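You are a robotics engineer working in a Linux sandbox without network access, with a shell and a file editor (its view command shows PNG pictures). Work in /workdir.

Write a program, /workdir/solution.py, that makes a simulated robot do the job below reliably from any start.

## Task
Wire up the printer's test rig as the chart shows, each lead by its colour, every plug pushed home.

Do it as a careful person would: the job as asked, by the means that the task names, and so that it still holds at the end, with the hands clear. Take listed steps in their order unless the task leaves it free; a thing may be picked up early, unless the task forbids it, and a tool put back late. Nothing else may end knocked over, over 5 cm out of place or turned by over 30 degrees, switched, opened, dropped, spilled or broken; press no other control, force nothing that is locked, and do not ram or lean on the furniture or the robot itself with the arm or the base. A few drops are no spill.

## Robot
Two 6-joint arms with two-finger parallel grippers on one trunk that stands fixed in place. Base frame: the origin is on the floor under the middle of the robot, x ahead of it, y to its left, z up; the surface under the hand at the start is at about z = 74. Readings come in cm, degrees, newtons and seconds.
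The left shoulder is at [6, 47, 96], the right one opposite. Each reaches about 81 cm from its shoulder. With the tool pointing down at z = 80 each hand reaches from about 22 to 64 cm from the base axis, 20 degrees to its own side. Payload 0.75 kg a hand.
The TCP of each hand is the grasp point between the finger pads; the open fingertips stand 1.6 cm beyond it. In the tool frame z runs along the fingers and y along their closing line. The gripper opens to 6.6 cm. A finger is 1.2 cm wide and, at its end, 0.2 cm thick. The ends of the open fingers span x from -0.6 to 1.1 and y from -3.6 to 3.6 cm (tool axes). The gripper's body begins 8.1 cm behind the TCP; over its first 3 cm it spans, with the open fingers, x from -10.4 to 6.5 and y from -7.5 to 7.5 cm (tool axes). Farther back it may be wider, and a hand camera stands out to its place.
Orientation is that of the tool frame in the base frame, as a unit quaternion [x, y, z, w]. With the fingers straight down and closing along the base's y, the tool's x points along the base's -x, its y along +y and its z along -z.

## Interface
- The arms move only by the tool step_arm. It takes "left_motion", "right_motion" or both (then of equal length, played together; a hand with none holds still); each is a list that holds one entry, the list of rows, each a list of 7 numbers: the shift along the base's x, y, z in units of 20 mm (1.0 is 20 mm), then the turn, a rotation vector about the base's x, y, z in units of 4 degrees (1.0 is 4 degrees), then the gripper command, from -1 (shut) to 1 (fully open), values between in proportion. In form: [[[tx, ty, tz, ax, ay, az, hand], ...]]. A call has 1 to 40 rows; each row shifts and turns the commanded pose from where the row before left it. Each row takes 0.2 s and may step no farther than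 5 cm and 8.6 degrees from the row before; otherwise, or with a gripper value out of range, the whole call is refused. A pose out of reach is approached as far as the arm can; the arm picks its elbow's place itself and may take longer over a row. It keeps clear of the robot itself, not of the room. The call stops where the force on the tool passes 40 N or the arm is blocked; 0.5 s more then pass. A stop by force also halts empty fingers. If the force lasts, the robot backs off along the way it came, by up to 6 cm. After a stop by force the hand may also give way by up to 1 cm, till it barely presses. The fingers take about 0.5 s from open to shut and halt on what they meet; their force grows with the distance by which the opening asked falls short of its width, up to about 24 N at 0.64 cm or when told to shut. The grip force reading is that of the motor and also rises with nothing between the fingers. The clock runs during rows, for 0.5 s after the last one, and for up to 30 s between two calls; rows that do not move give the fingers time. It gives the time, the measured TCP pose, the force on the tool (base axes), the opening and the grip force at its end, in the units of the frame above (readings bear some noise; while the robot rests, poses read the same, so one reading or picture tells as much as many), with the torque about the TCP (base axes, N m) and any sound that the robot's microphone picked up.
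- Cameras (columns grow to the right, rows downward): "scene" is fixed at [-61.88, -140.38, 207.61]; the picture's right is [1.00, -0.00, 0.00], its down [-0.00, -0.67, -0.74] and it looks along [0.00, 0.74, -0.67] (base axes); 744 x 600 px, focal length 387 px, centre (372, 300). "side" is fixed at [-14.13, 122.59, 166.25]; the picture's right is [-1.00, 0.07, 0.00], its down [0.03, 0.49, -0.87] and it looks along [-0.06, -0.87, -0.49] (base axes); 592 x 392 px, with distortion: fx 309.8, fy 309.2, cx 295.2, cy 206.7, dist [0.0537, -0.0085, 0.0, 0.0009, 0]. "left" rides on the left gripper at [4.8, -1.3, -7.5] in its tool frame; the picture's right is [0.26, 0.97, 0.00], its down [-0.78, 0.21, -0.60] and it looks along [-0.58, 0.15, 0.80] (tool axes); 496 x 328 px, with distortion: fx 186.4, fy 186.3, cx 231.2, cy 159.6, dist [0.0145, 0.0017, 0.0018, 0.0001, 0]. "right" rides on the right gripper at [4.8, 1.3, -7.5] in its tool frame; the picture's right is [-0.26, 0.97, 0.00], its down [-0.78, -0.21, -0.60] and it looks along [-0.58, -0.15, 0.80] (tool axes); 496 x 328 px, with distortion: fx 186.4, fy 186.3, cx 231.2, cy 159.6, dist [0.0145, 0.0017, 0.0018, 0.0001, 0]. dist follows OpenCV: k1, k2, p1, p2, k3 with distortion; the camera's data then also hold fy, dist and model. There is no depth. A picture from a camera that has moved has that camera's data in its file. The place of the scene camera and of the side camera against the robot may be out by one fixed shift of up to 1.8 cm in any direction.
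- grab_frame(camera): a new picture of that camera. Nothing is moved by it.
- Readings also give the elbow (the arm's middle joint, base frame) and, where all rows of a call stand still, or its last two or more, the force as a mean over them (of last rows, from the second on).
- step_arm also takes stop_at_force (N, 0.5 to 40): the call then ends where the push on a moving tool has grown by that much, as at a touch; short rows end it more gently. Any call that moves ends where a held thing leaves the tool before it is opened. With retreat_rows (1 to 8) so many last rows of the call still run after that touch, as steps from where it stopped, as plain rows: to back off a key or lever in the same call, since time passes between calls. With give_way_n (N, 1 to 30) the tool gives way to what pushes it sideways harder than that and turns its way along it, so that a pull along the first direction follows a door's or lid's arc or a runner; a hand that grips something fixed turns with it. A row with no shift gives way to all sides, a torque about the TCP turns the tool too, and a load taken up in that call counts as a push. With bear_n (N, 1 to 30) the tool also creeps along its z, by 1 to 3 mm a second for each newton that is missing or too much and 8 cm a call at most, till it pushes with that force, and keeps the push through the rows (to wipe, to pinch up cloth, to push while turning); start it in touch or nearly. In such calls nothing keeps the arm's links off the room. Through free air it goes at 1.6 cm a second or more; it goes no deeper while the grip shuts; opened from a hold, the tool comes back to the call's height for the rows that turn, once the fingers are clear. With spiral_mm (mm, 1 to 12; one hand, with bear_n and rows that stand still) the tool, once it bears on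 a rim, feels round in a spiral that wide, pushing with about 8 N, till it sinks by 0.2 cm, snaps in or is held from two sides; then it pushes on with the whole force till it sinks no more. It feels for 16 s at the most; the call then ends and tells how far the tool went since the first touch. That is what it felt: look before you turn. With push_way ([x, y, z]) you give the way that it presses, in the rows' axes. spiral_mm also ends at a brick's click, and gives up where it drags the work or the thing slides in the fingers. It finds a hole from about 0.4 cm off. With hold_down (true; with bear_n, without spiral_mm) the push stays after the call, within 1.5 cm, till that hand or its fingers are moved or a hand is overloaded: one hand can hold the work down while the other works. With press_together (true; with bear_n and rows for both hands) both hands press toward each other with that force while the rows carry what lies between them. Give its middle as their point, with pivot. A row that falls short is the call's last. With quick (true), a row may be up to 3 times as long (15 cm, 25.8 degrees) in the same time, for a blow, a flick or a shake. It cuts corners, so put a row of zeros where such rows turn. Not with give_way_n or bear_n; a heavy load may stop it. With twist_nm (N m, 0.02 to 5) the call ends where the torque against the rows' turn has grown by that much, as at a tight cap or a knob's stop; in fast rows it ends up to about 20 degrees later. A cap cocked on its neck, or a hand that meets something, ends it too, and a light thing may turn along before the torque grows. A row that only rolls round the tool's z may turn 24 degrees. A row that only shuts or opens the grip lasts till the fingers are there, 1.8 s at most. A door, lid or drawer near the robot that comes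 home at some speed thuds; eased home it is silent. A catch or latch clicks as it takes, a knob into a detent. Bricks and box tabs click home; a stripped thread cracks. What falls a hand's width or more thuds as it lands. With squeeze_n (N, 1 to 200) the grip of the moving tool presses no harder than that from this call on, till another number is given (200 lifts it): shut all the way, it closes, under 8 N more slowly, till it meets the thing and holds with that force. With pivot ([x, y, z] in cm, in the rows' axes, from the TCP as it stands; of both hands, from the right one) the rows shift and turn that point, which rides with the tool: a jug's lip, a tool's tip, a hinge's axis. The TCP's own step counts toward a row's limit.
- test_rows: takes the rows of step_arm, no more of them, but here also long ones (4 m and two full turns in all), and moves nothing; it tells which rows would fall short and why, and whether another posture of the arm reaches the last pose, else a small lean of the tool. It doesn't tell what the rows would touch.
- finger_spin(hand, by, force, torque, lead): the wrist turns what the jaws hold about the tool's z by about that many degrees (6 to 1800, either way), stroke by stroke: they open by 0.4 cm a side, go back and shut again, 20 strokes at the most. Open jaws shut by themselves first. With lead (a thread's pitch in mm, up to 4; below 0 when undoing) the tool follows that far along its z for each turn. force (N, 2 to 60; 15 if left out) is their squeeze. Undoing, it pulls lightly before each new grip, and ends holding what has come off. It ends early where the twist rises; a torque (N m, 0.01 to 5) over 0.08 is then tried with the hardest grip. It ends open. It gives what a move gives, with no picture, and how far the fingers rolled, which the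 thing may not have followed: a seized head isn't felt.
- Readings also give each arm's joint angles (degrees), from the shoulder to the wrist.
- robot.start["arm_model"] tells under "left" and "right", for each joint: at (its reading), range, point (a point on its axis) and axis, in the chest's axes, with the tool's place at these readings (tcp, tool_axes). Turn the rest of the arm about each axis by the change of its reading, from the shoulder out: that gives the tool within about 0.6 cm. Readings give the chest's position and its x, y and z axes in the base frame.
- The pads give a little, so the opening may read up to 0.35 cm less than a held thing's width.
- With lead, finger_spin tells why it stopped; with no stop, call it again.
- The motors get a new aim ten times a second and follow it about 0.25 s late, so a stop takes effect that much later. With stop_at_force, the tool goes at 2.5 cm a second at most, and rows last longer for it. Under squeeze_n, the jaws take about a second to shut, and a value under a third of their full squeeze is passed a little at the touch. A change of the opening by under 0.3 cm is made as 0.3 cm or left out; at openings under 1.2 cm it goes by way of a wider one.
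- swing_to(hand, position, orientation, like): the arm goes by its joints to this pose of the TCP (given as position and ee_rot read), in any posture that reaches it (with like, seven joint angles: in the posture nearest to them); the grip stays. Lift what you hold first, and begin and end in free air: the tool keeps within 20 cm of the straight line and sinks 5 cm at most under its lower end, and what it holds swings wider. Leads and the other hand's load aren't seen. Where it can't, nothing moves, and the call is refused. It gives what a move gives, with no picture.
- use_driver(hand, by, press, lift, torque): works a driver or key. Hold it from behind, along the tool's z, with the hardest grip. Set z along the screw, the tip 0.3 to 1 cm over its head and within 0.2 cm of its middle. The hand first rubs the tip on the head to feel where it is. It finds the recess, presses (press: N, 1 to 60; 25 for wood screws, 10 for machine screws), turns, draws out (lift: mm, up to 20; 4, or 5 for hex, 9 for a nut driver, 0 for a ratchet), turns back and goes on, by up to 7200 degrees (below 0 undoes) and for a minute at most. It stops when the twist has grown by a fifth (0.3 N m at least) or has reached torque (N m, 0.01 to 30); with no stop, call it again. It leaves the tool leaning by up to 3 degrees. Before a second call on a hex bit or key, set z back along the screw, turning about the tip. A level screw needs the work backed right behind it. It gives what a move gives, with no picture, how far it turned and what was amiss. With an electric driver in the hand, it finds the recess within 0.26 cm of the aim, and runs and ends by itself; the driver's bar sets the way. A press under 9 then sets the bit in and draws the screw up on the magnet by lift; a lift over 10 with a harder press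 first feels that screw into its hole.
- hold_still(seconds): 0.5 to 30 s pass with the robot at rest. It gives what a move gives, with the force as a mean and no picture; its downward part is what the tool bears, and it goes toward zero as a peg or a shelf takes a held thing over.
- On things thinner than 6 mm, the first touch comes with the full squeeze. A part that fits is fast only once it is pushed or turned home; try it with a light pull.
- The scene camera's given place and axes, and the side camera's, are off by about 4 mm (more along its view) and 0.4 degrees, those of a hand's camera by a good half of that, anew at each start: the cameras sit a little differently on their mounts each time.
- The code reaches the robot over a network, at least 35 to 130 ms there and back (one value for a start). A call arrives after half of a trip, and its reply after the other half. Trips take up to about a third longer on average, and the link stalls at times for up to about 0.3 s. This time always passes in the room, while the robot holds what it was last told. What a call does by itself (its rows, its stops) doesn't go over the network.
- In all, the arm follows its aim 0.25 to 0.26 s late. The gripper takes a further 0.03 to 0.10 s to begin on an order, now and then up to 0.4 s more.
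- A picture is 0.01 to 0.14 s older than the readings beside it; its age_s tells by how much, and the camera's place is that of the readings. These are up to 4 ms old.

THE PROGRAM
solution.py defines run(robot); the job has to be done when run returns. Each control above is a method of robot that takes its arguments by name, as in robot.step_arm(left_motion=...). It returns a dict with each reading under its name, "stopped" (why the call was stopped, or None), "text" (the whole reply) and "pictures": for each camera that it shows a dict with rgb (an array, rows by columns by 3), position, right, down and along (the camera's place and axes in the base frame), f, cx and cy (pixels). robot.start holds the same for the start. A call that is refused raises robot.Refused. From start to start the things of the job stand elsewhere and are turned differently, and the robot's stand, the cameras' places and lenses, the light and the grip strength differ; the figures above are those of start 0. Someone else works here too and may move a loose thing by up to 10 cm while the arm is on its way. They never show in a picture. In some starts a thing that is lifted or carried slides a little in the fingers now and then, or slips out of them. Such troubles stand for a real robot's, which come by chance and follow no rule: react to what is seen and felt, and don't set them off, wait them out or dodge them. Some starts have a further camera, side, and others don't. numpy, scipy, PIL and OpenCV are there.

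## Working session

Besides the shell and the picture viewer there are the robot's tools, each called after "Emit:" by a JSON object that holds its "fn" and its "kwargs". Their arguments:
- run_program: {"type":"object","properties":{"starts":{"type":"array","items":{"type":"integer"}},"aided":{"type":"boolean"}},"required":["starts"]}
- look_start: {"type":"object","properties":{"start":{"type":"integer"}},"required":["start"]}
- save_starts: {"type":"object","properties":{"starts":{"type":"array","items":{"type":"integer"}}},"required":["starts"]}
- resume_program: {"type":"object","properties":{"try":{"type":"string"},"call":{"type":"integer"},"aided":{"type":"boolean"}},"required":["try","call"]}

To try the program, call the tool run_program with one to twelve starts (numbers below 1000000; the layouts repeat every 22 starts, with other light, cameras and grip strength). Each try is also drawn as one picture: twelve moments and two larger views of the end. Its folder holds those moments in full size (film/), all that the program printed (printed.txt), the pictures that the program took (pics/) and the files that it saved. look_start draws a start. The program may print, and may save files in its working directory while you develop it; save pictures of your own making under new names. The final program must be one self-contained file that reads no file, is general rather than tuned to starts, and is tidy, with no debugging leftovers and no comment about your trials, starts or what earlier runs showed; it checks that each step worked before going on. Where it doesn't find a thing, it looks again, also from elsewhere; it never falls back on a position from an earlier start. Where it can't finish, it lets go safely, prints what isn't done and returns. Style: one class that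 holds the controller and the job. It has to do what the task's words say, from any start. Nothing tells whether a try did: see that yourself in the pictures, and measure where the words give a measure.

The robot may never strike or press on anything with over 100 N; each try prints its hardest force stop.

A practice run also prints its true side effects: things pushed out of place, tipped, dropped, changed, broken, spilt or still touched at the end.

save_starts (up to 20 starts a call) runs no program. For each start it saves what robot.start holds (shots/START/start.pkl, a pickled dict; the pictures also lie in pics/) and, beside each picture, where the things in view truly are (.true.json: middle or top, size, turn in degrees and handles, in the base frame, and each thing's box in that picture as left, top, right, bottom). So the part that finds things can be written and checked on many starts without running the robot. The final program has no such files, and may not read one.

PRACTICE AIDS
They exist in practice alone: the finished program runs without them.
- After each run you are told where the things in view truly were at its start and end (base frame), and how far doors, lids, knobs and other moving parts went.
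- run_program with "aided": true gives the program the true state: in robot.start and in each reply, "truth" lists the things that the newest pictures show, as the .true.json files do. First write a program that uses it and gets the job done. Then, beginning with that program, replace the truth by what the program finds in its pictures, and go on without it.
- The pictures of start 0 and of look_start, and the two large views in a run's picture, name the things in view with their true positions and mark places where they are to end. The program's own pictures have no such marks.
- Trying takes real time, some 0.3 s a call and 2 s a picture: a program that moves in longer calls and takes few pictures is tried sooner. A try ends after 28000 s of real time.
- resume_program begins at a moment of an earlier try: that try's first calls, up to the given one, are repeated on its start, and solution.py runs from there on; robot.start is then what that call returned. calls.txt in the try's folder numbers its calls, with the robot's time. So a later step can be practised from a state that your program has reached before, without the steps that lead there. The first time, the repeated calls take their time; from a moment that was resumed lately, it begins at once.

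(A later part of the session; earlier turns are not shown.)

```bash
cd /workdir && wc -l src/*.py && cat src/a_head.py src/b_geo.py src/c_rig.py
```

```text
   57 src/a_head.py
  178 src/b_geo.py
   93 src/c_rig.py
  142 src/d_plug.py
  121 src/e_plan.py
  226 src/f_cls.py
  398 src/g_job.py
 1215 total
"""Wire up the printer's test rig: every lead into the two sockets that the chart gives it.

Lengths are in cm and angles in radians unless a name says degrees. Poses are 4 x 4 matrices.
The rig frame has its origin on the bench under the middle of the controller's front, with x
into the rig, y to the left and z up. A plug's frame sits in the middle of its body, with x
toward its metal tip. A twist is a shift and a rotation vector, both in the parent's axes.
"""
from collections import Counter
from functools import cache, partial
from itertools import product
from types import SimpleNamespace

import cv2
import numpy as np
from scipy.spatial.transform import Rotation

DEG = np.pi / 180
SIDES = {'left': 1, 'right': -1}

# The rig: place along its front and shape of each socket, and the boxes on its plank.
SOCKETS = {
    '24 V SUPPLY': (28.0, 'round'), 'X MOTOR': (18.0, 'flat'), 'POWER': (8.5, 'round'),
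    'X': (5.1, 'flat'), 'Y': (1.7, 'flat'), 'E': (-1.7, 'flat'), 'HEAT': (-5.1, 'tall'),
    'FAN PORT': (-8.5, 'tall'), 'E MOTOR': (-16.0, 'flat'), 'HEATER': (-23.0, 'tall'),
    'FAN': (-30.0, 'tall')}
CHART = {
    'green': ('E', 'E MOTOR'), 'red': ('HEAT', 'HEATER'), 'yellow': ('FAN PORT', 'FAN'),
    'black': ('24 V SUPPLY', 'POWER'), 'blue': ('X MOTOR', 'X')}
ENDS = [(colour, socket) for colour, sockets in CHART.items() for socket in sockets]
HOLES = {'round': (0.66, 0.66), 'flat': (1.38, 0.62), 'tall': (1.35, 0.97)}
BOXES = [(0.0, 21.87, 5.74, 6.0), (28.0, 8.92, 5.74, 6.0)] + [
    (y, 4.9, 5.14, 2.2) for y in (18.0, -16.0, -23.0, -30.0)]  # middle, width, top, depth
PLANK_TOP, PLANK_END, SOCKET_HEIGHT = 1.3, 33.5, 3.4
HOME = -1.25  # x of a plug that is pushed home
SEARCH_ORIGIN = np.array([50.0, 0.0, 74.0])  # middle of the area searched for the rig

# The arms: the joints that exist, their stiffness (N m / rad), their dead band from friction,
# how far they sag for each cm of lever, and how far their readings may be out.
JOINTS = [0, 1, 3, 4, 5, 6]
STIFFNESS = np.array([58.0, 300.0, 260.0, 52.0, 118.0, 20.0])
DEAD_BAND = np.array([0.2, 0.72, 0.5, 0.15, 0.15, 0.2]) * DEG
SAG = np.array([0.0, 2.45, 0.9, 1.1, 2.7, 0.0]) * DEG / 100
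JOINT_ERROR = np.array([0.6, 0.4, 0.4, 1.8, 1.3, 2.4]) * DEG
SHOULDER_ERROR = np.r_[0.5, 0.3, 0.2, np.full(3, 0.25 * DEG)]
TOOL_ERROR = np.r_[0.1, 0.1, 0.2, np.full(3, 0.25 * DEG)]
DRIFT = np.r_[np.full(3, 0.06), np.full(3, 0.2 * DEG)]

OPEN, EMPTY = 6.6, 0.07  # the gripper's full opening, and the most that it reads when empty

# One finger as convex parts in the tool frame, with y counted outward from its pad.
FINGER = [
    [(0.78, 0.0, 1.64), (-0.2, 0.0, 1.64), (0.78, 0.21, 1.64), (-0.2, 0.21, 1.64),
     (1.83, 0.6, -3.6), (1.83, 2.48, -3.6), (-2.77, 0.72, -5.3), (-2.7, 2.6, -5.3)],
    [(x, y, z) for x, z in ((1.8, -3.8), (2.35, -4.3), (2.55, -4.9), (2.35, -5.6), (1.6, -5.9))
     for y in (0.65, 2.85)],
    [(x, y, z) for x, z in ((1.6, -5.7), (1.6, -7.6), (-2.6, -5.7), (-2.0, -8.0))
     for y in (0.78, 2.7)]]


# ---------------------------------------------------------------- poses and arm kinematics

def pose(position, rotation=np.eye(3)):
    result = np.eye(4)
    result[:3, :3], result[:3, 3] = rotation, position
    return result


def turn(axes, *angles):
    return Rotation.from_euler(axes, angles if len(angles) > 1 else angles[0]).as_matrix()


def moved(start, twist):
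    """The pose shifted by twist[:3] and turned about its own origin by twist[3:]."""
    twist = np.r_[twist, 0.0, 0.0, 0.0]
    return pose(start[:3, 3] + twist[:3], cv2.Rodrigues(twist[3:6])[0] @ start[:3, :3])


def twist_to(goal, start):
    spin = Rotation.from_matrix(goal[:3, :3] @ start[:3, :3].T).as_rotvec()
    return np.r_[goal[:3, 3] - start[:3, 3], spin]


def inverse(frame):
    return pose(-frame[:3, 3] @ frame[:3, :3], frame[:3, :3].T)


def apply(frame, points):
    return np.asarray(points, float) @ frame[:3, :3].T + frame[:3, 3]


def hand_pose(position, pitch, yaw=0.0):
    """Fingers down, then tipped forward by pitch, closing across the direction yaw."""
    return pose(position, turn('ZY', yaw, np.pi - pitch))


def forward(model, angles):
    """Tool pose in the chest's frame and its Jacobian."""
    frame, points, axes = np.eye(4), [], []
    for joint, angle in zip(JOINTS, angles):
        point, axis = np.array(model['point'][joint]), np.array(model['axis'][joint])
        points.append(apply(frame, point))
        axes.append(frame[:3, :3] @ axis)
        spin = cv2.Rodrigues(axis * (angle - model['at'][joint] * DEG))[0]
        frame = frame @ pose(point - spin @ point, spin)
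    frame = frame @ pose(model['tcp'], np.transpose(model['tool_axes']))
    return frame, np.c_[np.cross(axes, frame[:3, 3] - points), axes].T


def solve_joints(kinematics, goal, angles):
    """Joint angles for a tool pose, found from the given ones, and whether they reach it."""
    for _ in range(25):
        tool, jacobian = kinematics(angles)[:2]
        step = np.linalg.lstsq(jacobian, twist_to(goal, tool), rcond=None)[0]
        size = np.abs(step).max()
        if size < 1e-3:
            return angles + step, True
        angles = angles + step * min(1.0, 0.3 / size)
    return angles, False


# ---------------------------------------------------------------- cameras and edge fitting

def project(picture, points):
    """Pixels of points that are given in the camera's frame."""
    depth = np.maximum(points[..., 2], 0.3)
    x, y = points[..., 0] / depth, points[..., 1] / depth
    k1, k2, p1, p2, k3 = picture.get('dist', np.zeros(5))
    r = np.minimum(x * x + y * y, 4.0)
    gain = 1 + r * (k1 + r * (k2 + r * k3))
    u = x * gain + 2 * p1 * x * y + p2 * (r + 2 * x * x)
    v = y * gain + 2 * p2 * x * y + p1 * (r + 2 * y * y)
    return np.stack([picture['f'] * u + picture['cx'],
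                     picture.get('fy', picture['f']) * v + picture['cy']], -1)


def sample(image, pixels, outside=None):
    pixels = pixels.astype(np.float32)
    border = cv2.BORDER_REPLICATE if outside is None else cv2.BORDER_CONSTANT
    return cv2.remap(image, pixels[..., 0], pixels[..., 1], cv2.INTER_LINEAR,
                     borderMode=border, borderValue=outside or 0)


def fingers(gap, count=len(FINGER)):
    return [(np.array(part) + (0, gap / 2, 0)) * (1, side, 1)
            for side in (1, -1) for part in FINGER[:count]]


def cover(picture, to_camera, parts, grow=0):
    """Mask of the pixels that convex parts cover."""
    mask = np.zeros(picture['rgb'].shape[:2], np.uint8)
    for part in parts:
        pixels = np.rint(project(picture, apply(to_camera, part))).astype(np.int32)
        cv2.fillConvexPoly(mask, cv2.convexHull(pixels), 1)
    return cv2.dilate(mask, cv2.getStructuringElement(cv2.MORPH_ELLIPSE, (2 * grow + 1,) * 2))


def in_sight(hidden, pixels):
    size = np.array(hidden.shape[::-1])
    column, row = np.clip(np.rint(pixels), 0, size - 1).astype(int).T
    return ((pixels > 4) & (pixels < size - 5)).all(-1) & (hidden[row, column].T == 0)


def outline(picture, to_camera, parts, step=2.0):
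    """Points on the silhouette of convex parts, their pixels and the outward normals there."""
    rings = []
    for part in parts:
        pixels = project(picture, apply(to_camera, part))
        order = cv2.convexHull(pixels.astype(np.float32), returnPoints=False)[:, 0]
        order = np.r_[order, order[0]]
        along = np.diff(pixels[order], axis=0)
        length = np.hypot(*along.T) + 1e-9
        rings.append((part[order], pixels[order[:-1]], along[:, ::-1] * (1, -1) / length[:, None],
                      np.r_[0, np.cumsum(length)]))
    found = []
    for ring in rings:
        corners, _, normals, arc = ring
        at = np.arange(step / 2, arc[-1], step)
        points = np.stack([np.interp(at, arc, column) for column in corners.T], 1)
        pixels = project(picture, apply(to_camera, points))
        keep = np.ones(len(at), bool)
        for other in rings:
            if other is not ring:
                keep &= ((pixels[:, None] - other[1]) * other[2]).sum(2).max(1) > 1.0
        found.append((points[keep], pixels[keep], normals[np.searchsorted(arc, at) - 1][keep]))
    return [np.concatenate(column) for column in zip(*found)]


def nearest_steps(image, pixels, normals, reach):
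    """How far along each normal the image steps up, and how clear that step is (0 to 1)."""
    places = np.arange(-reach - 1.5, reach + 1.6, 0.5)
    values = sample(image, pixels[:, None] + normals[:, None] * places[:, None])
    rise = values[:, 4:] - values[:, :-4]
    share = (rise / (values[:, 4:] + values[:, :-4] + 20))[:, 1:-1]
    places = places[3:-3]
    peak = (rise[:, 1:-1] >= rise[:, 2:]) & (rise[:, 1:-1] > rise[:, :-2])
    score = peak * share * np.exp(-0.5 * (places / reach) ** 2)
    best, rows = score.argmax(1), np.arange(len(pixels))
    before, middle, after = (rise[rows, best + k] for k in range(3))
    fine = 0.25 * (after - before) / np.maximum(2 * middle - before - after, 1e-3)
    return places[best] + np.clip(fine, -0.3, 0.3), np.clip((score.max(1) - 0.02) / 0.08, 0, 1)


def slopes(picture, place, twist, points):
    """Change of the points' pixels with each of the twist's six parts."""
    pixels = project(picture, apply(place(twist), points))
    return np.stack([project(picture, apply(place(twist + step), points)) - pixels
                     for step in np.eye(6) * 1e-3], -1) * 1e3


def fit_edges(picture, image, place, edges, spread, reaches, twist=np.zeros(6)):
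    """Fit a model's edges to the steps of an image.

    place(twist) is the model's pose in the camera's frame, spread the twist's covariance and
    edges(pose) gives points, pixels, normals toward the bright side and weights. A seventh
    unknown takes up the glare that shifts all edges toward their dark side.
    """
    prior = np.zeros((7, 7))
    prior[:6, :6], prior[6, 6] = np.linalg.inv(spread), 0.3 ** -2
    state = np.r_[twist, 0.0]
    for reach in reaches:
        points, pixels, normals, weights = edges(place(state[:6]))
        if len(points) < 8:
            return SimpleNamespace(twist=twist, share=0.0, count=0)
        found, clear = nearest_steps(image, pixels + normals * state[6], normals, reach)
        jacobian = np.einsum('nk,nkj->nj', normals, slopes(picture, place, state[:6], points))
        jacobian = np.c_[jacobian, np.ones(len(points))]
        step = np.zeros(7)
        for _ in range(6):
            trust = 4 * weights * clear / (1 + ((found - jacobian @ step) * 4 / reach) ** 2)
            seen = jacobian.T @ (jacobian * trust[:, None])
            step = np.linalg.solve(seen + prior, jacobian.T @ (trust * found) - prior @ state)
        state = state + step
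    good = (np.abs(found - jacobian @ step) < 0.8) & (clear > 0.25)
    return SimpleNamespace(twist=state[:6], spread=np.linalg.inv(seen + prior)[:6, :6],
                           share=np.average(good, weights=weights), count=good.sum())


# ---------------------------------------------------------------- the rig in a picture

def rig_edge_table():
    """Rows of point, direction, bright side, weight, and from which side and how far it shows."""
    rows = []

    def line(start, end, count, bright, weight, side=0, margin=0):
        start, span = np.array(start, float), np.subtract(end, start)
        for part in (np.arange(count) + 0.5) / count:
            rows.append([*(start + span * part), *span, *bright, weight, side, margin])

    line((0.03, -33, 0), (0.03, 33, 0), 66, (0, 0, -1), 0.5)
    for side in (1, -1):
        line((0, side * PLANK_END, 0.2), (0, side * PLANK_END, 1), 2, (0, side, 0), 0.7, -side)
    for y, width, top, depth in BOXES:
        for z, weight in ((PLANK_TOP, 1.0), (top, 0.4)):
            line((0, y - width / 2 + 0.3, z), (0, y + width / 2 - 0.3, z), round(width * 1.3),
                 (0, 0, 1), weight)
        for side in (1, -1):
            edge = y + side * width / 2
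            line((0, edge, 1.4), (0, edge, 3.4), 4, (0, -side, 0), 1.0, -side)
            line((0.3, edge, PLANK_TOP), (depth, edge, PLANK_TOP), 4, (0, 0, 1), 0.7, side, 2)
    for y, shape in SOCKETS.values():
        middle, half = np.array([-0.07, y, SOCKET_HEIGHT]), np.r_[0, HOLES[shape]] / 2
        for angle in np.arange(0, 360, 45 if shape == 'round' else 90) * DEG:
            out = np.array([0, np.cos(angle), np.sin(angle)])
            along = np.cross((1, 0, 0), out) * half * 0.75
            line(middle + out * half - along, middle + out * half + along,
                 1 if shape == 'round' else 3, out, 1.0)
    return np.array(rows)


RIG_EDGES = rig_edge_table()
RIG_BLOCKS = np.array([[(0.05, y - width / 2 + 0.05, 0), (7, y + width / 2 - 0.05, top - 0.05)]
                       for y, width, top, _ in BOXES])


def rig_edges(view, to_camera):
    """The rig's edges that the camera can see."""
    picture, eye = view.picture, inverse(to_camera)[:3, 3]
    table = RIG_EDGES[RIG_EDGES[:, 10] * (eye[1] - RIG_EDGES[:, 1]) >= RIG_EDGES[:, 11]]
    local = apply(to_camera, table[:, :3])
    cuts = (RIG_BLOCKS - table[:, None, None, :3]) / (eye - table[:, :3] + 1e-9)[:, None, None]
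    behind = (np.maximum(cuts.min(2).max(2), 0) < cuts.max(2).min(2)).any(1)
    table = table[(local[:, 2] > 2) & (np.linalg.norm(local, axis=1) < 48) & ~behind
                  & in_sight(view.hidden, project(picture, local))]
    pixels, along, bright = (project(picture, apply(to_camera, table[:, :3] + 0.01 * step))
                             for step in (0, table[:, 3:6], table[:, 6:9]))
    normals = (along - pixels)[:, ::-1] * (1, -1)
    normals *= (np.sign((normals * (bright - pixels)).sum(1)) / np.hypot(*normals.T))[:, None]
    return table[:, :3], pixels, normals, table[:, 9]


def rig_guesses(view, place, spread):
    """Twists under which the rig's edges roughly meet the picture's."""
    reach, pad = 24, 26
    rise = np.stack(np.gradient(cv2.GaussianBlur(np.log(view.grey + 15), (0, 0), 1.5))[::-1], -1)
    rise *= ((view.hidden == 0) / (np.linalg.norm(rise, axis=2) + 0.03))[..., None]
    rise = np.pad(rise, ((pad, pad), (pad, pad), (0, 0))).astype(np.float32)
    windows = np.lib.stride_tricks.sliding_window_view(rise, (2 * reach + 1,) * 2, (0, 1))
    trials = []
    for twist in np.random.default_rng(0).multivariate_normal(np.zeros(6), spread, 400):
        points, pixels, normals, weights = rig_edges(view, place(twist))
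        if len(points) >= 30:
            column, row = np.rint(pixels + pad - reach).astype(int).T
            score = np.tensordot((normals * weights[:, None]).astype(np.float32),
                                 windows[row, column, :, ::2, ::2], 2)
            shift = np.array(np.unravel_index(score.argmax(), score.shape))[::-1] * 2 - reach
            trials.append((score.max(), twist, points, pixels + shift))
    yield np.zeros(6)
    for _, twist, points, goal in sorted(trials, key=lambda trial: -trial[0])[:8]:
        for _ in range(3):
            jacobian = slopes(view.picture, place, twist, points).reshape(-1, 6)
            miss = (goal - project(view.picture, apply(place(twist), points))).ravel()
            twist = np.linalg.solve(jacobian.T @ jacobian + 50 * np.linalg.inv(spread),
                                    jacobian.T @ (miss + jacobian @ twist))
        yield twist


def fit_mount(view, camera):
    """The twist from a camera's given pose in the tool frame to the one that the fingers show."""
    def edges(to_camera):
        found = outline(view.picture, to_camera, fingers(OPEN, 1))
        near_tip = found[0][:, 2] > -2.2
        return *(column[near_tip] for column in found), np.ones(near_tip.sum())

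    spread = np.r_[np.full(3, 0.25), np.full(3, 0.3 * DEG)]
    fits = [fit_edges(view.picture, view.grey, lambda twist: inverse(moved(camera, twist)), edges,
                      np.diag(spread ** 2), (9, 6, 4, 3, 2, 2), np.array([x, y, z, 0, 0, 0]))
            for x, y, z in product((0, -0.3, 0.3), (0, -0.3, 0.3), (-0.2, 0.2))]
    return max(fits, key=lambda fit: fit.share - 0.005 * np.sum((fit.twist / spread) ** 2))
```

```bash
cd /workdir && cat src/d_plug.py src/e_plan.py
```

```text
# ---------------------------------------------------------------- plugs in a picture

def block(start, end, width, height, bevel=0.0):
    corners = np.array(list(product((-1, 1), repeat=3)))
    half = np.array([end - start, width, height]) / 2
    return np.vstack([corners * (half - bevel * cut) for cut in 1 - np.eye(3)]) + (
        (start + end) / 2, 0, 0)


def rod(*rings):
    return np.array([(x, radius * np.cos(angle), radius * np.sin(angle))
                     for x, radius in rings for angle in np.arange(0, 360, 30) * DEG])


BODY = block(-1.19, 1.19, 1.58, 1.2, 0.14)
SLEEVE, STUB = rod((-1.2, 0.41), (-2.2, 0.27)), rod((-2.2, 0.25), (-3.4, 0.25))
TIPS = {'round': rod((1.2, 0.275), (2.2, 0.275)), 'flat': block(1.2, 2.1, 1.2, 0.45),
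        'tall': block(1.2, 2.5, 1.2, 0.8)}
TIP = {colour: TIPS[SOCKETS[ends[0]][1]] for colour, ends in CHART.items()}
LEAD_LENGTH = 39.0  # from the middle of one plug to the middle of the other

# How far a plug may be from a guess at its pose, by where it is.
LYING = np.diag(np.r_[0.3, 0.3, 0.05, 2 * DEG, 2 * DEG, 8 * DEG] ** 2)
RESTING = np.diag(np.r_[0.4, 0.4, 0.1, 4 * DEG, 4 * DEG, 8 * DEG] ** 2)
TILTED = np.diag(np.r_[0.4, 0.4, 0.25, 15 * DEG, 15 * DEG, 10 * DEG] ** 2)
HELD = np.diag(np.r_[0.12, 0.06, 0.1, 2 * DEG, 3 * DEG, 2 * DEG] ** 2)
SLIPPED = np.diag(np.r_[0.5, 0.06, 0.4, 2 * DEG, 12 * DEG, 2 * DEG] ** 2)
SEATED = np.diag(np.r_[0.3, 0.1, 0.05, DEG, 2 * DEG, 3 * DEG] ** 2)

CELL, STENCIL = 0.125, 34  # the bench map's cell size, and a plug stencil's radius in cells
MAP = np.dstack(np.meshgrid(np.arange(-30, 0.1, CELL), np.arange(-50, 50, CELL), 0, indexing='ij'))
TINTS = {'blue': (1, 0, -1, 160), 'green': (0.75, -1.5, 0.75, 160), 'red': (-1, 1, 0, 160),
         'yellow': (0, -1, 1, 160), 'black': (0.45, 0.35, 0.2, 0)}


def contrast(view, colour):
    """An image in which things of this colour are dark."""
    return np.maximum(cv2.transform(view.rgb, np.float32([TINTS[colour]])), 0)


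def fit_plug(view, colour, guess, spread, reaches=(5, 4, 3, 2, 2)):
    """Fit a plug's outline. The guess and the twist's spread are in the rig frame."""
    def edges(to_camera):
        points, pixels, normals = outline(view.picture, to_camera, [BODY, SLEEVE, STUB])
        keep = (points[:, 0] > -2.15) & in_sight(view.hidden, pixels)
        return points[keep], pixels[keep], normals[keep], np.full(keep.sum(), 0.6)

    fit = fit_edges(view.picture, contrast(view, colour),
                    lambda twist: view.to_camera @ moved(guess, twist), edges, spread, reaches)
    fit.pose = moved(guess, fit.twist)
    return fit


def fit_either(view, colour, guess, narrow, wide):
    """Fit a plug close to a guess, unless it fits clearly better farther from it."""
    close = fit_plug(view, colour, guess, narrow, (6, 5, 4, 3, 2, 2))
    if close.share > 0.9:
        return close
    far = fit_plug(view, colour, guess, wide, (9, 7, 5, 4, 3, 2, 2))
    return far if far.share > close.share + 0.12 and far.count > close.count else close


def from_above(view, image, height, outside=0):
    """An image of the view laid onto the map of the bench at a height."""
    local = apply(view.to_camera, MAP + (0, 0, height)).astype(np.float32)
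    pixels = project(view.picture, local)
    pixels[(local[..., 2] < 3) | (np.linalg.norm(local, axis=2) > 2.1 * view.eye[2])] = -9
    return sample(image, pixels, outside)


def colour_maps(view):
    """For each colour a map of the bench: 1 where it shows, -1 where not, 0 where hidden."""
    seen = (view.hidden == 0).astype(np.float32)
    red, green, blue = np.log(view.rgb + 8).transpose(2, 0, 1)
    features = np.dstack([red - green, green - blue, green])
    bench = from_above(view, np.dstack([features, seen]), 0)[::4, ::4]
    features -= np.median(bench[bench[..., 3] > 0.9, :3], 0)
    warm, lemon, light = features.transpose(2, 0, 1)
    margins = {
        'blue': np.minimum(-warm - lemon - 0.75, -lemon - 0.4),
        'green': np.minimum(-warm - 0.27, lemon + 0.2),
        'red': np.minimum(warm - 0.16 + 0.2 * np.minimum(light, 0), warm - lemon),
        'yellow': lemon - np.abs(warm) * 0.6 - 0.2 + 0.2 * np.minimum(light, 0)}
    neutral = 0.27 - np.abs(warm + 0.14) - np.abs(lemon + 0.22)
    coloured = cv2.dilate(np.max(list(margins.values()), 0), np.ones((9, 9)))
    thin_line = cv2.morphologyEx(light, cv2.MORPH_BLACKHAT, np.ones((5, 5))) - 0.17
    margins['black'] = np.maximum(np.minimum((lemon - light - 0.22) / 2, neutral),
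                                  np.minimum(thin_line, -coloured))
    maps = {colour: from_above(view, np.clip(margin * 16, -1, 1) * seen, 0.6)
            for colour, margin in margins.items()}
    maps['black'][MAP[..., 0] > -0.8] = 0  # the plank is dark too
    return maps


def mapped(maps):
    return np.abs(maps['blue']) + np.abs(maps['red']) >= 1


def foreign(maps, colour):
    """A map of all the other leads, without the thin fringes of shadows."""
    others = np.max([shows for other, shows in maps.items() if other != colour], 0)
    return cv2.morphologyEx(others, cv2.MORPH_OPEN, cv2.getStructuringElement(cv2.MORPH_CROSS, (3, 3)))


def stencil(eye, plug):
    """Weights that match a plug's shadow on the map, as cast from the eye."""
    weights = np.zeros((2 * STENCIL + 1,) * 2, np.float32)
    for part, weight in ((STUB, 1.5), (SLEEVE, 2.0), (BODY, 1.0)):
        points = apply(plug, part)
        shadow = eye + (points - eye) * ((0.6 - eye[2]) / (points[:, 2:] - eye[2]))
        cells = np.rint((shadow - plug[:3, 3])[:, 1::-1] / CELL + STENCIL).astype(np.int32)
        cv2.fillConvexPoly(weights, cv2.convexHull(cells), weight)
    inside = (weights > 0).astype(np.uint8)
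    ring = cv2.dilate(inside, cv2.getStructuringElement(cv2.MORPH_ELLIPSE, (7, 7))) - inside
    return (weights / weights.sum() - ring / ring.sum()).astype(np.float32) / 2


def find_plugs(view, colour, maps):
    """The plugs of a colour that lie in a view, with a score from 0 to 1 for each."""
    disc = cv2.getStructuringElement(cv2.MORPH_ELLIPSE, (9, 9))
    bridged = np.maximum(cv2.morphologyEx(maps[colour], cv2.MORPH_CLOSE, disc), 0)
    shows = np.where(cv2.dilate(foreign(maps, colour), None) > 0, bridged, maps[colour])
    thick = cv2.blur(shows, (9, 9)) > 0.7
    padded = np.pad(shows, STENCIL + 4)
    yaws, found = np.arange(-180, 180, 10) * DEG, []
    for column, row, width, height, _ in cv2.connectedComponentsWithStats(np.uint8(thick))[2][1:]:
        if max(width, height) * CELL > 7:
            continue
        middle = MAP[row + height // 2, column + width // 2]
        window = padded[row:, column:][:height + 2 * STENCIL + 8, :width + 2 * STENCIL + 8]
        scores = np.array([cv2.matchTemplate(window, stencil(view.eye, lying(middle, yaw)),
                                             cv2.TM_CCORR) for yaw in yaws])
        while scores.max() > 0.38:
            index, down, across = np.unravel_index(scores.argmax(), scores.shape)
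            place = MAP[row, column, :2] + np.array([down - 4, across - 4]) * CELL
            fit = fit_plug(view, colour, lying(place, yaws[index]), LYING)
            found.append(SimpleNamespace(colour=colour, pose=fit.pose,
                                         score=(scores.max() + fit.share) / 2))
            scores[:, max(down - 10, 0):down + 11, max(across - 10, 0):across + 11] = 0
    return found


# ---------------------------------------------------------------- poses and rules of the job

PITCHES = np.radians((25, 30, 20, 35, 40, 15))  # how far the hand tips forward, best first
HIGH, LOW = 5.6, 1.8  # heights for carrying a plug over the other leads and under them
FREE = 0.15  # the most hindrance at which a plug is lifted
ROUNDS = 60
PLUG_CLOUD = np.array(list(product(np.linspace(-1.2, 2.2, 7), np.linspace(-0.75, 0.75, 4), [0.55])))
SEATED_CLOUD = np.r_[PLUG_CLOUD, BODY, SLEEVE]
CABLE_CLOUD = np.array([(-2.2 - x, x * y, -0.15 * x) for x in (1, 2) for y in (-0.4, 0, 0.4)])


def heading(frame):
    return np.arctan2(frame[1, 0], frame[0, 0])


def apart(first, second):
    return np.linalg.norm((first - second)[:3, 3])


def lying(position, yaw=0.0):
    return pose((*position[:2], 0.6), turn('Z', yaw))


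def upright(plug):
    """The pose without its roll."""
    return pose(plug[:3, 3], turn('ZY', heading(plug), -np.arcsin(plug[2, 0])))


def gripped(plug):
    """A plug's pose in the tool frame once the closing fingers have squared and centred it."""
    return pose(plug[:3, 3] * (1, 0, 1), turn('Y', np.arctan2(-plug[2, 0], plug[0, 0])))


def at_socket(socket, depth=None):
    """A plug's pose with its tip that deep in a socket; pushed home if no depth is given."""
    y, shape = SOCKETS[socket]
    return pose((HOME if depth is None else depth - TIPS[shape][:, 0].max(), y, SOCKET_HEIGHT))


def grip_pose(place, pitch, skew=0.0):
    """The tool with its fingertips low beside a plug or cable, but clear of the bench."""
    tool = hand_pose((0, 0, 0), pitch, skew)
    tips = apply(tool, FINGER[0][:2])
    tool = upright(place) @ moved(tool, (-0.1, 0, -0.48) - np.r_[tips.mean(0)[:2], tips[:, 2].min()])
    return moved(tool, (0, 0, max(0.05 - apply(tool, FINGER[0][:2])[:, 2].min(), 0)))


def raised(tool, distance):
    """The tool drawn back along the fingers' leading edge, where they sweep nothing."""
    return tool @ pose(distance * np.array([-0.34, 0, -0.94]))


def clearance(tool, gap, points):
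    """How far points stay outside the wedge of the two fingers."""
    x, y, z = apply(inverse(tool), points).T
    up = 1.64 - z
    return np.max([-up, -0.2 - 0.37 * up - x, x - 0.78 - 0.25 * up,
                   np.abs(y) - gap / 2 - 0.21 - 0.435 * up], 0).min(initial=np.inf)


def cable_path(first, second):
    """Roughly where a lead's cable runs between its plugs."""
    share = np.linspace(0, 1, 30)[:, None]
    blend = np.hstack([count * share ** k * (1 - share) ** (3 - k)
                       for k, count in enumerate((1, 3, 3, 1))])
    for handle in range(26, 0, -2):
        path = blend @ np.r_[apply(first, [(0, 0, 0), (-handle, 0, 0)]),
                             apply(second, [(-handle, 0, 0), (0, 0, 0)])]
        if np.linalg.norm(np.diff(path, axis=0), axis=1).sum() < LEAD_LENGTH:
            break
    return path


def burial(path, plug):
    """How much a cable along a path would be in the way of gripping a plug."""
    distance = np.linalg.norm(path[:, :2] - plug[:2, 3], axis=1).min()
    width = np.interp(plug[0, 3], (-12, -5, -3), (2.3, 2.8, 4.0))
    return np.exp(-(distance / width) ** 4) * np.interp(plug[0, 3], (-14, -6), (1.0, 2.5))


def crossing(plug, y, partner):
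    """How nearly a plug that is taken to y would pass its partner and twist the lead."""
    side = 1 if plug.socket == CHART[plug.colour][0] else -1
    return np.interp((y - partner[1, 3]) * side, (0, 2.5, 5), (8, 3, 0))


def clutter(shows, plug, along, across):
    """The share of a patch of bench, given in a plug's frame, that a map shows as taken."""
    patch = np.dstack(np.meshgrid(np.linspace(*along, 14), np.linspace(*across, 14), 0))
    return (sample(shows, (apply(plug, patch) - MAP[0, 0])[..., 1::-1] / CELL) > 0).mean()


def handles(plug, shows):
    """Where a plug can be gripped, by the length from its middle: body, sleeve and cable."""
    places = {0: plug, 2: plug @ pose((-2.0, 0, 0))}
    place = moved(lying(apply(plug, (-2.4, 0, 0)), heading(plug)), (0, 0, -0.1))
    for length in range(3, 12):
        rays = {bend: place @ pose((0, 0, 0), turn('Z', bend)) for bend in np.arange(-0.5, 0.51, 0.1)}
        scores = {bend: clutter(shows, ray, (-2.2, -0.5), (-0.15, 0.15)) - 0.4 * abs(bend)
                  for bend, ray in rays.items()}
        if max(scores.values()) < 0.15:
            break
        place = places[length] = rays[max(scores, key=scores.get)] @ pose((-1.0, 0, 0))
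    return places


def in_socket(plug):
    return apart(plug.pose, at_socket(plug.socket)) < 1.5


def cheapest(options, extra, complaint):
    """The best of some (cost, option) pairs; the slow extra cost is asked only where it counts."""
    best, choice = np.inf, None
    for cost, option in sorted(options, key=lambda entry: entry[0]):
        if cost < best and (total := cost + extra(option)) < best:
            best, choice = total, option
    if choice is None:
        raise RuntimeError(complaint)
    return choice
```

```bash
cd /workdir && cat src/f_cls.py; cat dev/spy.py dev/e9.py dev/mk.sh dev/sum.sh
```

```text
class Wiring:
    """Controls both arms and does the job. A step that fails raises RuntimeError."""

    def __init__(self, robot):
        self.robot, self.reading = robot, robot.start
        self.chest = pose(robot.start['chest position'], np.transpose(robot.start['chest axes']))
        self.arms = {}
        for index, hand in enumerate(SIDES):
            picture = robot.start['pictures'][hand]
            axes = np.transpose([picture[key] for key in ('right', 'down', 'along')])
            camera = pose(picture['position'], Rotation.from_matrix(axes).as_matrix())
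            arm = self.arms[hand] = SimpleNamespace(
                model=robot.start['arm_model'][hand], gap=OPEN, held=None,
                camera=inverse(self.read_pose(hand)) @ camera,
                errors=4 + 24 * index + np.arange(24))
            arm.rest = self.joints(hand)
            self.reset_aim(hand)
        self.forget_rig()
        self.seated, self.plugs, self.maps = set(), [], {}
        self.failures, self.shifts, self.pushes = Counter(), Counter(), Counter()
        self.last_colour, self.random = None, np.random.default_rng(0)

    # ------------------------------------------------------------ where the hands are

    def forget_rig(self):
        """Reset the Kalman filter over the rig's place and the errors of both arms."""
        arm = np.r_[JOINT_ERROR, SHOULDER_ERROR, TOOL_ERROR, DRIFT]
        self.spread = np.diag(np.r_[4.0, 8.0, 0.4, 1.5 * DEG, arm, arm] ** 2)
        self.error = np.zeros(len(self.spread))

    def read_pose(self, hand):
        rotation = Rotation.from_quat(self.reading[hand + '_ee_rot']).as_matrix()
        return pose(self.reading[hand + '_position'], rotation)

    def joints(self, hand):
        angles = np.radians(self.reading[hand + '_joint angles'])[JOINTS]
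        goal = inverse(self.chest) @ self.read_pose(hand)
        return solve_joints(partial(forward, self.arms[hand].model), goal, angles)[0]

    def estimate(self, hand, angles):
        """The tool's true pose in the rig frame, and how joints and filter state move it."""
        tool, jacobian = forward(self.arms[hand].model, angles)
        tool = moved(self.chest @ tool, -SEARCH_ORIGIN)
        carried = np.eye(6)
        carried[:3, 3:] = np.cross(np.eye(3), tool[:3, 3]).T
        effect = np.zeros((6, len(self.error)))
        effect[:, :4] = carried[:, [0, 1, 2, 5]]
        effect[:, self.arms[hand].errors] = np.c_[
            jacobian, carried, np.kron(np.eye(2), tool[:3, :3]), np.eye(6)]
        return moved(tool, effect @ self.error), jacobian, effect

    def tool(self, hand):
        return self.estimate(hand, self.joints(hand))[0]

    def leeway(self, hand, *goals):
        """The degrees that the joints have to spare at the worst pose; below 0 if out of reach."""
        spare = 10.0
        for goal in goals:
            angles, solved = solve_joints(partial(self.estimate, hand), goal, self.arms[hand].rest)
            _, shoulder, elbow, forearm, wrist, roll = angles / DEG
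            spare = min(spare, 66.5 - shoulder, elbow - 10, 168 - elbow, 75 - abs(forearm),
                        wrist - 14, 118 - wrist, 170 - abs(roll)) if solved else -1.0
            if spare < 0:
                break
        return spare

    # ------------------------------------------------------------ moving

    def reset_aim(self, hand):
        """Take as the commanded pose the one under which the arm rests where it is."""
        arm, angles = self.arms[hand], self.joints(hand)
        arm.slack = np.zeros(6)
        command = angles + SAG * forward(arm.model, angles)[1][2]
        arm.aim = self.chest @ forward(arm.model, command)[0]

    def rows_to(self, hand, goal, speed=3.0):
        """Rows that take the commanded pose to a goal in the base frame."""
        arm = self.arms[hand]
        twist, arm.aim = twist_to(goal, arm.aim), goal
        count = 1 + int(max(np.linalg.norm(twist[:3]) / speed,
                            np.linalg.norm(twist[3:]) / (8 * DEG)))
        step = np.r_[twist[:3] / 2, twist[3:] / (4 * DEG)] / count
        return [[*step.tolist(), 2 * arm.gap / OPEN - 1]] * count

    def play(self, motions):
        """Run each hand's rows, and two more in which the hands come to rest."""
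        length = max(map(len, motions.values())) + 2
        motions = {hand: rows + [[0.0] * 6 + rows[-1][6:]] * (length - len(rows))
                   for hand, rows in motions.items()}
        for first in range(0, length, 40):
            self.reading = self.robot.step_arm(**{
                hand + '_motion': [rows[first:first + 40]] for hand, rows in motions.items()})
            if self.reading['stopped'] or 'out of reach' in self.reading['text']:
                for hand in motions:
                    self.reset_aim(hand)
                break

    def move(self, paths, speed=3.0, force=None):
        """Take each hand through its poses, allowing for the sag and friction of its joints.

        With a force (N), the hand may be in touch with something, and the joints are wound up
        so that the fingertips push toward the rig that hard.
        """
        motions, plans = {}, {}
        for hand, path in paths.items():
            arm, rows = self.arms[hand], []
            angles, slack = self.joints(hand), arm.slack
            for goal in path:
                before = angles, slack
                angles, solved = solve_joints(partial(self.estimate, hand), goal, angles)
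                if not solved:
                    raise RuntimeError(f'a pose is out of the {hand} hand\'s reach')
                jacobian = forward(arm.model, angles)[1]
                slack = np.clip(slack + 6 * (angles - before[0]), -DEAD_BAND, DEAD_BAND)
                command = angles + slack + SAG * jacobian[2]
                if force is not None:
                    wrench = np.r_[1, 0, 0, np.cross(goal[:3, 2] * 1.4, (1, 0, 0))] * force / 100
                    command += jacobian.T @ wrench / STIFFNESS
                rows += self.rows_to(hand, self.chest @ forward(arm.model, command)[0], speed)
            motions[hand], plans[hand] = rows, (self.read_pose(hand), *before, angles + slack)
        self.play(motions)
        for hand, (start, angles, slack, wanted) in plans.items():
            arm, now = self.arms[hand], self.joints(hand)
            arm.slack = np.clip(slack + 6 * (now - angles), -DEAD_BAND, DEAD_BAND)
            if force is None and not self.reading['stopped']:
                arm.aim = moved(arm.aim, 0.7 * forward(arm.model, now)[1] @ (now + arm.slack - wanted))
            travel = np.linalg.norm(twist_to(self.read_pose(hand), start) * (1, 1, 1, 15, 15, 15))
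            keep, drift = np.exp(-travel / 12), arm.errors[-6:]
            self.error[drift] *= keep
            self.spread[drift] *= keep
            self.spread[:, drift] *= keep
            self.spread[drift, drift] += (1 - keep ** 2) * DRIFT ** 2
        if self.reading['stopped'] and force is None:
            raise RuntimeError(f'a move was stopped ({self.reading["stopped"]})')

    def settle(self, hand, goal, tolerance, tries=3):
        """Move slowly to a pose, and again while the hand rests farther off than the tolerance."""
        for _ in range(tries):
            self.move({hand: [goal]}, 1.0)
            error = twist_to(self.tool(hand), goal)[:3]
            if error[2] > 0.75:
                raise RuntimeError('the fingers came down on something')
            if (np.abs(error) < tolerance).all():
                break

    def set_gap(self, hand, gap):
        """Open or shut the fingers, and return the opening that they come to."""
        self.arms[hand].gap = gap
        self.play({hand: self.rows_to(hand, self.arms[hand].aim)})
        return self.reading[hand + '_finger_gap']

    # ------------------------------------------------------------ looking

    def snap(self, hand):
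        picture = self.robot.grab_frame(camera=hand)['pictures'][hand]
        rgb = cv2.GaussianBlur(picture['rgb'].astype(np.float32), (0, 0), 0.7)
        gap = self.reading[hand + '_finger_gap']
        hidden = cover(picture, inverse(self.arms[hand].camera), fingers(gap), 4)
        return SimpleNamespace(picture=picture, rgb=rgb, grey=rgb.mean(2), gap=gap, hidden=hidden)

    def look(self, hand, search=False):
        """Take a hand picture, and correct the hand's pose by the rig's edges in it."""
        view, camera = self.snap(hand), self.arms[hand].camera
        tool, _, effect = self.estimate(hand, self.joints(hand))
        spread = effect @ self.spread @ effect.T + np.diag((DRIFT / 4) ** 2)

        def place(twist):
            return inverse(moved(tool, twist) @ camera)

        plugs = [at_socket(socket) for socket in self.seated]
        if self.arms[hand].held is not None:
            plugs.append(tool @ self.arms[hand].held)
        bare = SimpleNamespace(picture=view.picture, hidden=view.hidden | cover(
            view.picture, place(np.zeros(6)),
            [apply(plug, part) for plug in plugs for part in (BODY, SLEEVE, TIPS['tall'])], 2))
        guesses = rig_guesses(view, place, spread) if search else [np.zeros(6)]
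        fit = max((fit_edges(view.picture, view.grey, place, partial(rig_edges, bare), spread,
                             (6, 5, 4, 3, 2, 2), guess) for guess in guesses),
                  key=lambda fit: fit.share ** 2 * fit.count)
        view.fixed = fit.share > 0.88 and fit.count > 90 if search else (
            fit.share > 0.6 and fit.count > 20)
        if view.fixed:
            gain = self.spread @ effect.T @ np.linalg.inv(spread)
            self.error += gain @ fit.twist
            self.spread -= gain @ (spread - fit.spread) @ gain.T
            tool = moved(tool, fit.twist)
        view.fit, view.tool = fit, tool
        view.eye, view.to_camera = (tool @ camera)[:3, 3], inverse(tool @ camera)
        return view

    def calibrate_cameras(self):
        """Find how each camera sits on its hand, from the open fingers against the bench."""
        twists = {hand: [] for hand in SIDES}
        for y in (14, 19, 24, 29, 22, 16):
            self.move({hand: [hand_pose((-16, y * side, 15), -10 * DEG)]
                       for hand, side in SIDES.items()})
            for hand, arm in self.arms.items():
                fit = fit_mount(self.snap(hand), arm.camera)
                if fit.share > 0.75:
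                    twists[hand].append(fit.twist)
            if min(map(len, twists.values())) >= 3:
                break
        for hand, arm in self.arms.items():
            if twists[hand]:
                arm.camera = moved(arm.camera, np.median(twists[hand], 0))

    def find_rig(self):
        """Search until both hands have seen the rig and have confirmed it from nearer by."""
        for x, y, z in ((-14, 0, 20), (-16, 7, 22), (-16, -7, 22), (-10, 3, 17), (-20, 0, 26)):
            self.forget_rig()
            self.move({hand: [hand_pose((x, y + 15 * side, z), 22 * DEG)]
                       for hand, side in SIDES.items()})
            lost = [hand for hand in SIDES if not self.look(hand, search=True).fixed]
            if len(lost) == 2 or not all(self.look(hand, search=True).fixed for hand in lost):
                continue
            self.move({hand: [self.station(hand, -11, 19, 12, 15)] for hand in SIDES})
            if all(self.look(hand).fit.share > 0.8 for hand in SIDES):
                return
        self.forget_rig()
        raise RuntimeError('the rig is nowhere to be seen')

    def station(self, hand, x, y, z, pitch_degrees):
        """A pose on the hand's own side, with y counted from between the rig and the robot."""
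        return hand_pose((x, y * SIDES[hand] + self.error[1] / 2, z), pitch_degrees * DEG)


import pickle as _pickle, sys as _sys, time as _time
np.set_printoptions(precision=2, suppress=True, linewidth=200)
_U = np.r_[1, 1, 1, DEG, DEG, DEG]
_fit_plug = fit_plug
def fit_plug(view, colour, guess, *a, **k):
    f = _fit_plug(view, colour, guess, *a, **k); who = _sys._getframe(1).f_code.co_name
    if who != '<genexpr>': view.rec['plugs'].append((colour, f.pose, f.share, who, guess))
    if who in ('pick_up', 'fit_either', 'find_proud_plugs'): print(f"       fit {colour} {f.share:.2f} {f.count} tw {f.twist/_U} at {_p(f.pose)}")
    return f
def _p(F): return f"{F[:3,3]} ypr {Rotation.from_matrix(F[:3,:3]).as_euler('ZYX',degrees=True).round(1)}"
def _s(F): return f"({F[0,3]:.0f},{F[1,3]:.0f},{heading(F)/DEG:.0f})"
class Spy(Wiring):
    def __init__(s, robot):
        s.log = []; s.moves = []; s.calls = 0; s.truth = robot.start.get('truth'); s.job = None
        class R:
            def __getattr__(_, k):
                f = getattr(robot, k)
                if k in ('start', 'Refused'): return f
                def g(**kw):
                    r = f(**kw); s.calls += 1; s.truth = r.get('truth') or s.truth; return r
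                return g
        super().__init__(R())
    def look(s, hand, *a, **k):
        v = super().look(hand, *a, **k); f = v.fit; tag = _sys._getframe(1).f_code.co_name
        v.rec = dict(tag=tag, cam=hand, pic={k: v.picture[k] for k in v.picture.keys()}, tool=v.tool, camera=s.arms[hand].camera.copy(), gap=v.gap, fit=vars(f), truth=s.truth, error=s.error.copy(), plugs=[], held=s.arms[hand].held, call=s.calls, seated=set(s.seated))
        s.log.append(v.rec)
        if tag != 'survey' or not v.fixed: print(f"     [{len(s.log)-1}] {tag} {hand[0]} rig {f.share:.2f} {f.count} {f.twist/_U}")
        return v
    def play(s, motions, **k):
        super().play(motions, **k); fr = _sys._getframe(1); force = fr.f_locals.get('force'); who = fr.f_back.f_back.f_code.co_name if fr.f_code.co_name == 'move' else 'gap'
        for h in motions:
            a = s.arms[h]; q = s.joints(h); s.moves.append(dict(h=h, who=who, force=force, q=q, c=solve_joints(partial(forward, a.model), inverse(s.chest) @ a.aim, q)[0], J=forward(a.model, q)[1], W=np.r_[s.reading[h + '_wrist_force'], s.reading[h + '_moment']], call=s.calls, rows=len(motions[h]), t=s.reading['t'], held=a.held is not None))
        x = [l for l in s.reading['text'].split('\n') if not l.startswith(('left_', 'right_', 'right j', 'left j', 'chest', 't:', 'stops so'))]
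        if x: print('      !!', [l[:230] for l in x])
    def move(s, paths, speed=3.0, force=None):
        try: super().move(paths, speed, force)
        finally:
            who = _sys._getframe(1).f_code.co_name
            for h, p in paths.items():
                if len(paths) > 1: break
                e = twist_to(s.tool(h), p[-1]) / _U; H = s.arms[h].held; x = ''
                if H is not None and s.job and who in ('plug_in', 'push_home'):
                    x = f"tip {apply(s.tool(h) @ H, (TIP[s.job.colour][:,0].max(), 0, 0)) - (0, SOCKETS[s.job.socket][0], SOCKET_HEIGHT)}"
                if who == 'push_home' and force > 2 and not s.heard: s.F = force; s.heard = s.reading.get('heard')
                print(f"         {who} F{force} err {e[:3]} {e[3:].round(1)} f {s.reading[h+'_wrist_force']} g {s.reading[h+'_finger_gap']} {x}")
    def set_gap(s, hand, gap):
        g = super().set_gap(hand, gap); print('       gap', gap, g); return g
    def push_home(s, *a):
        s.heard = None; r = super().push_home(*a); print(f"P {'IN' if r else 'miss'}{s.F}{'' if s.heard or not r else '(silent)'}"); return r
    def survey(s, *a, **k):
        was = set(s.seated); super().survey(*a, **k)
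        if was - s.seated: print('P UNSEATED', was - s.seated)
        print(f"S [{len(s.log)-1}] call {s.calls} t {s.reading['t']:.0f}", ' '.join(f"{p.colour[:3]}{_s(p.pose)}{p.score*100:.0f}" for p in sorted(s.plugs, key=lambda p: -p.pose[1, 3])))
        if len(s.plugs) + len(s.seated) < 10: print('P lost', 10 - len(s.plugs) - len(s.seated))
    def take_step(s, plug, avoid):
        s.job = plug; print(f"J {plug.colour[:3]}{_s(plug.pose)}>{plug.socket.replace(' ','')}{'' if avoid is None else ' aside'}"); return super().take_step(plug, avoid)
    def pick_up(s, plug, grip):
        h = s.hindrance(plug.colour, plug.pose); print(f"P {grip.hand[0]}{grip.pitch/DEG:.0f}" + (f" len{grip.length}" if grip.length else '') + (f" skew{grip.skew}" if grip.skew else '') + (f" h{h:.2f}" if h > .05 else ''))
        w = super().pick_up(plug, grip)
        if not 1.42 < w < 1.55: print(f"P w{w}")
        return w
    def roll_over(s, *a): print('P ROLL'); return super().roll_over(*a)
    def lay_down(s, hand, spot, height):
        print(f"L {'lay' if height > 3 else 'drag'}{_s(spot)}"); return super().lay_down(hand, spot, height)
    def save(s):
        _pickle.dump(s.moves, open('moves.pkl', 'wb'))
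        _pickle.dump(s.log, open('log.pkl', 'wb')); _pickle.dump({k: v for k, v in s.robot.start.items() if k != 'pictures'}, open('start.pkl', 'wb'))
def run(robot):
    w = Spy(robot)
    try: w.run()
    finally:
        w.save(); print('END seated', len(w.seated), 'failures', dict(w.failures), 't', w.reading['t']); print(' ' * 2500)
#!/bin/bash
cd /workdir && cat src/[a-y]_*.py dev/spy.py dev/$1.py > solution.py && python3 -m py_compile solution.py
#!/bin/bash
for r in "$@"; do for d in /workdir/runs/$r; do echo -n "== $(basename $d): "; grep -E "^(J|L|P |Setb|END|Not|Stop|Trace|[A-Za-z]*Error)|^S \[|!!.*(limit|thud|left the)" $d/printed.txt | sed -E 's/^S \[([0-9]+)\].*/|\1/; s/^[JLP] //; s/.*limit at ([0-9]+) N.*/STOP\1/; s/.*!!.*thud.*/THUD/; s/.*!!.*left the tool.*/LEFT/; s/Setback: (the )?/✗ /; s/ \(stopped in.*//' | tr '\n' ' '; echo; done; done
```

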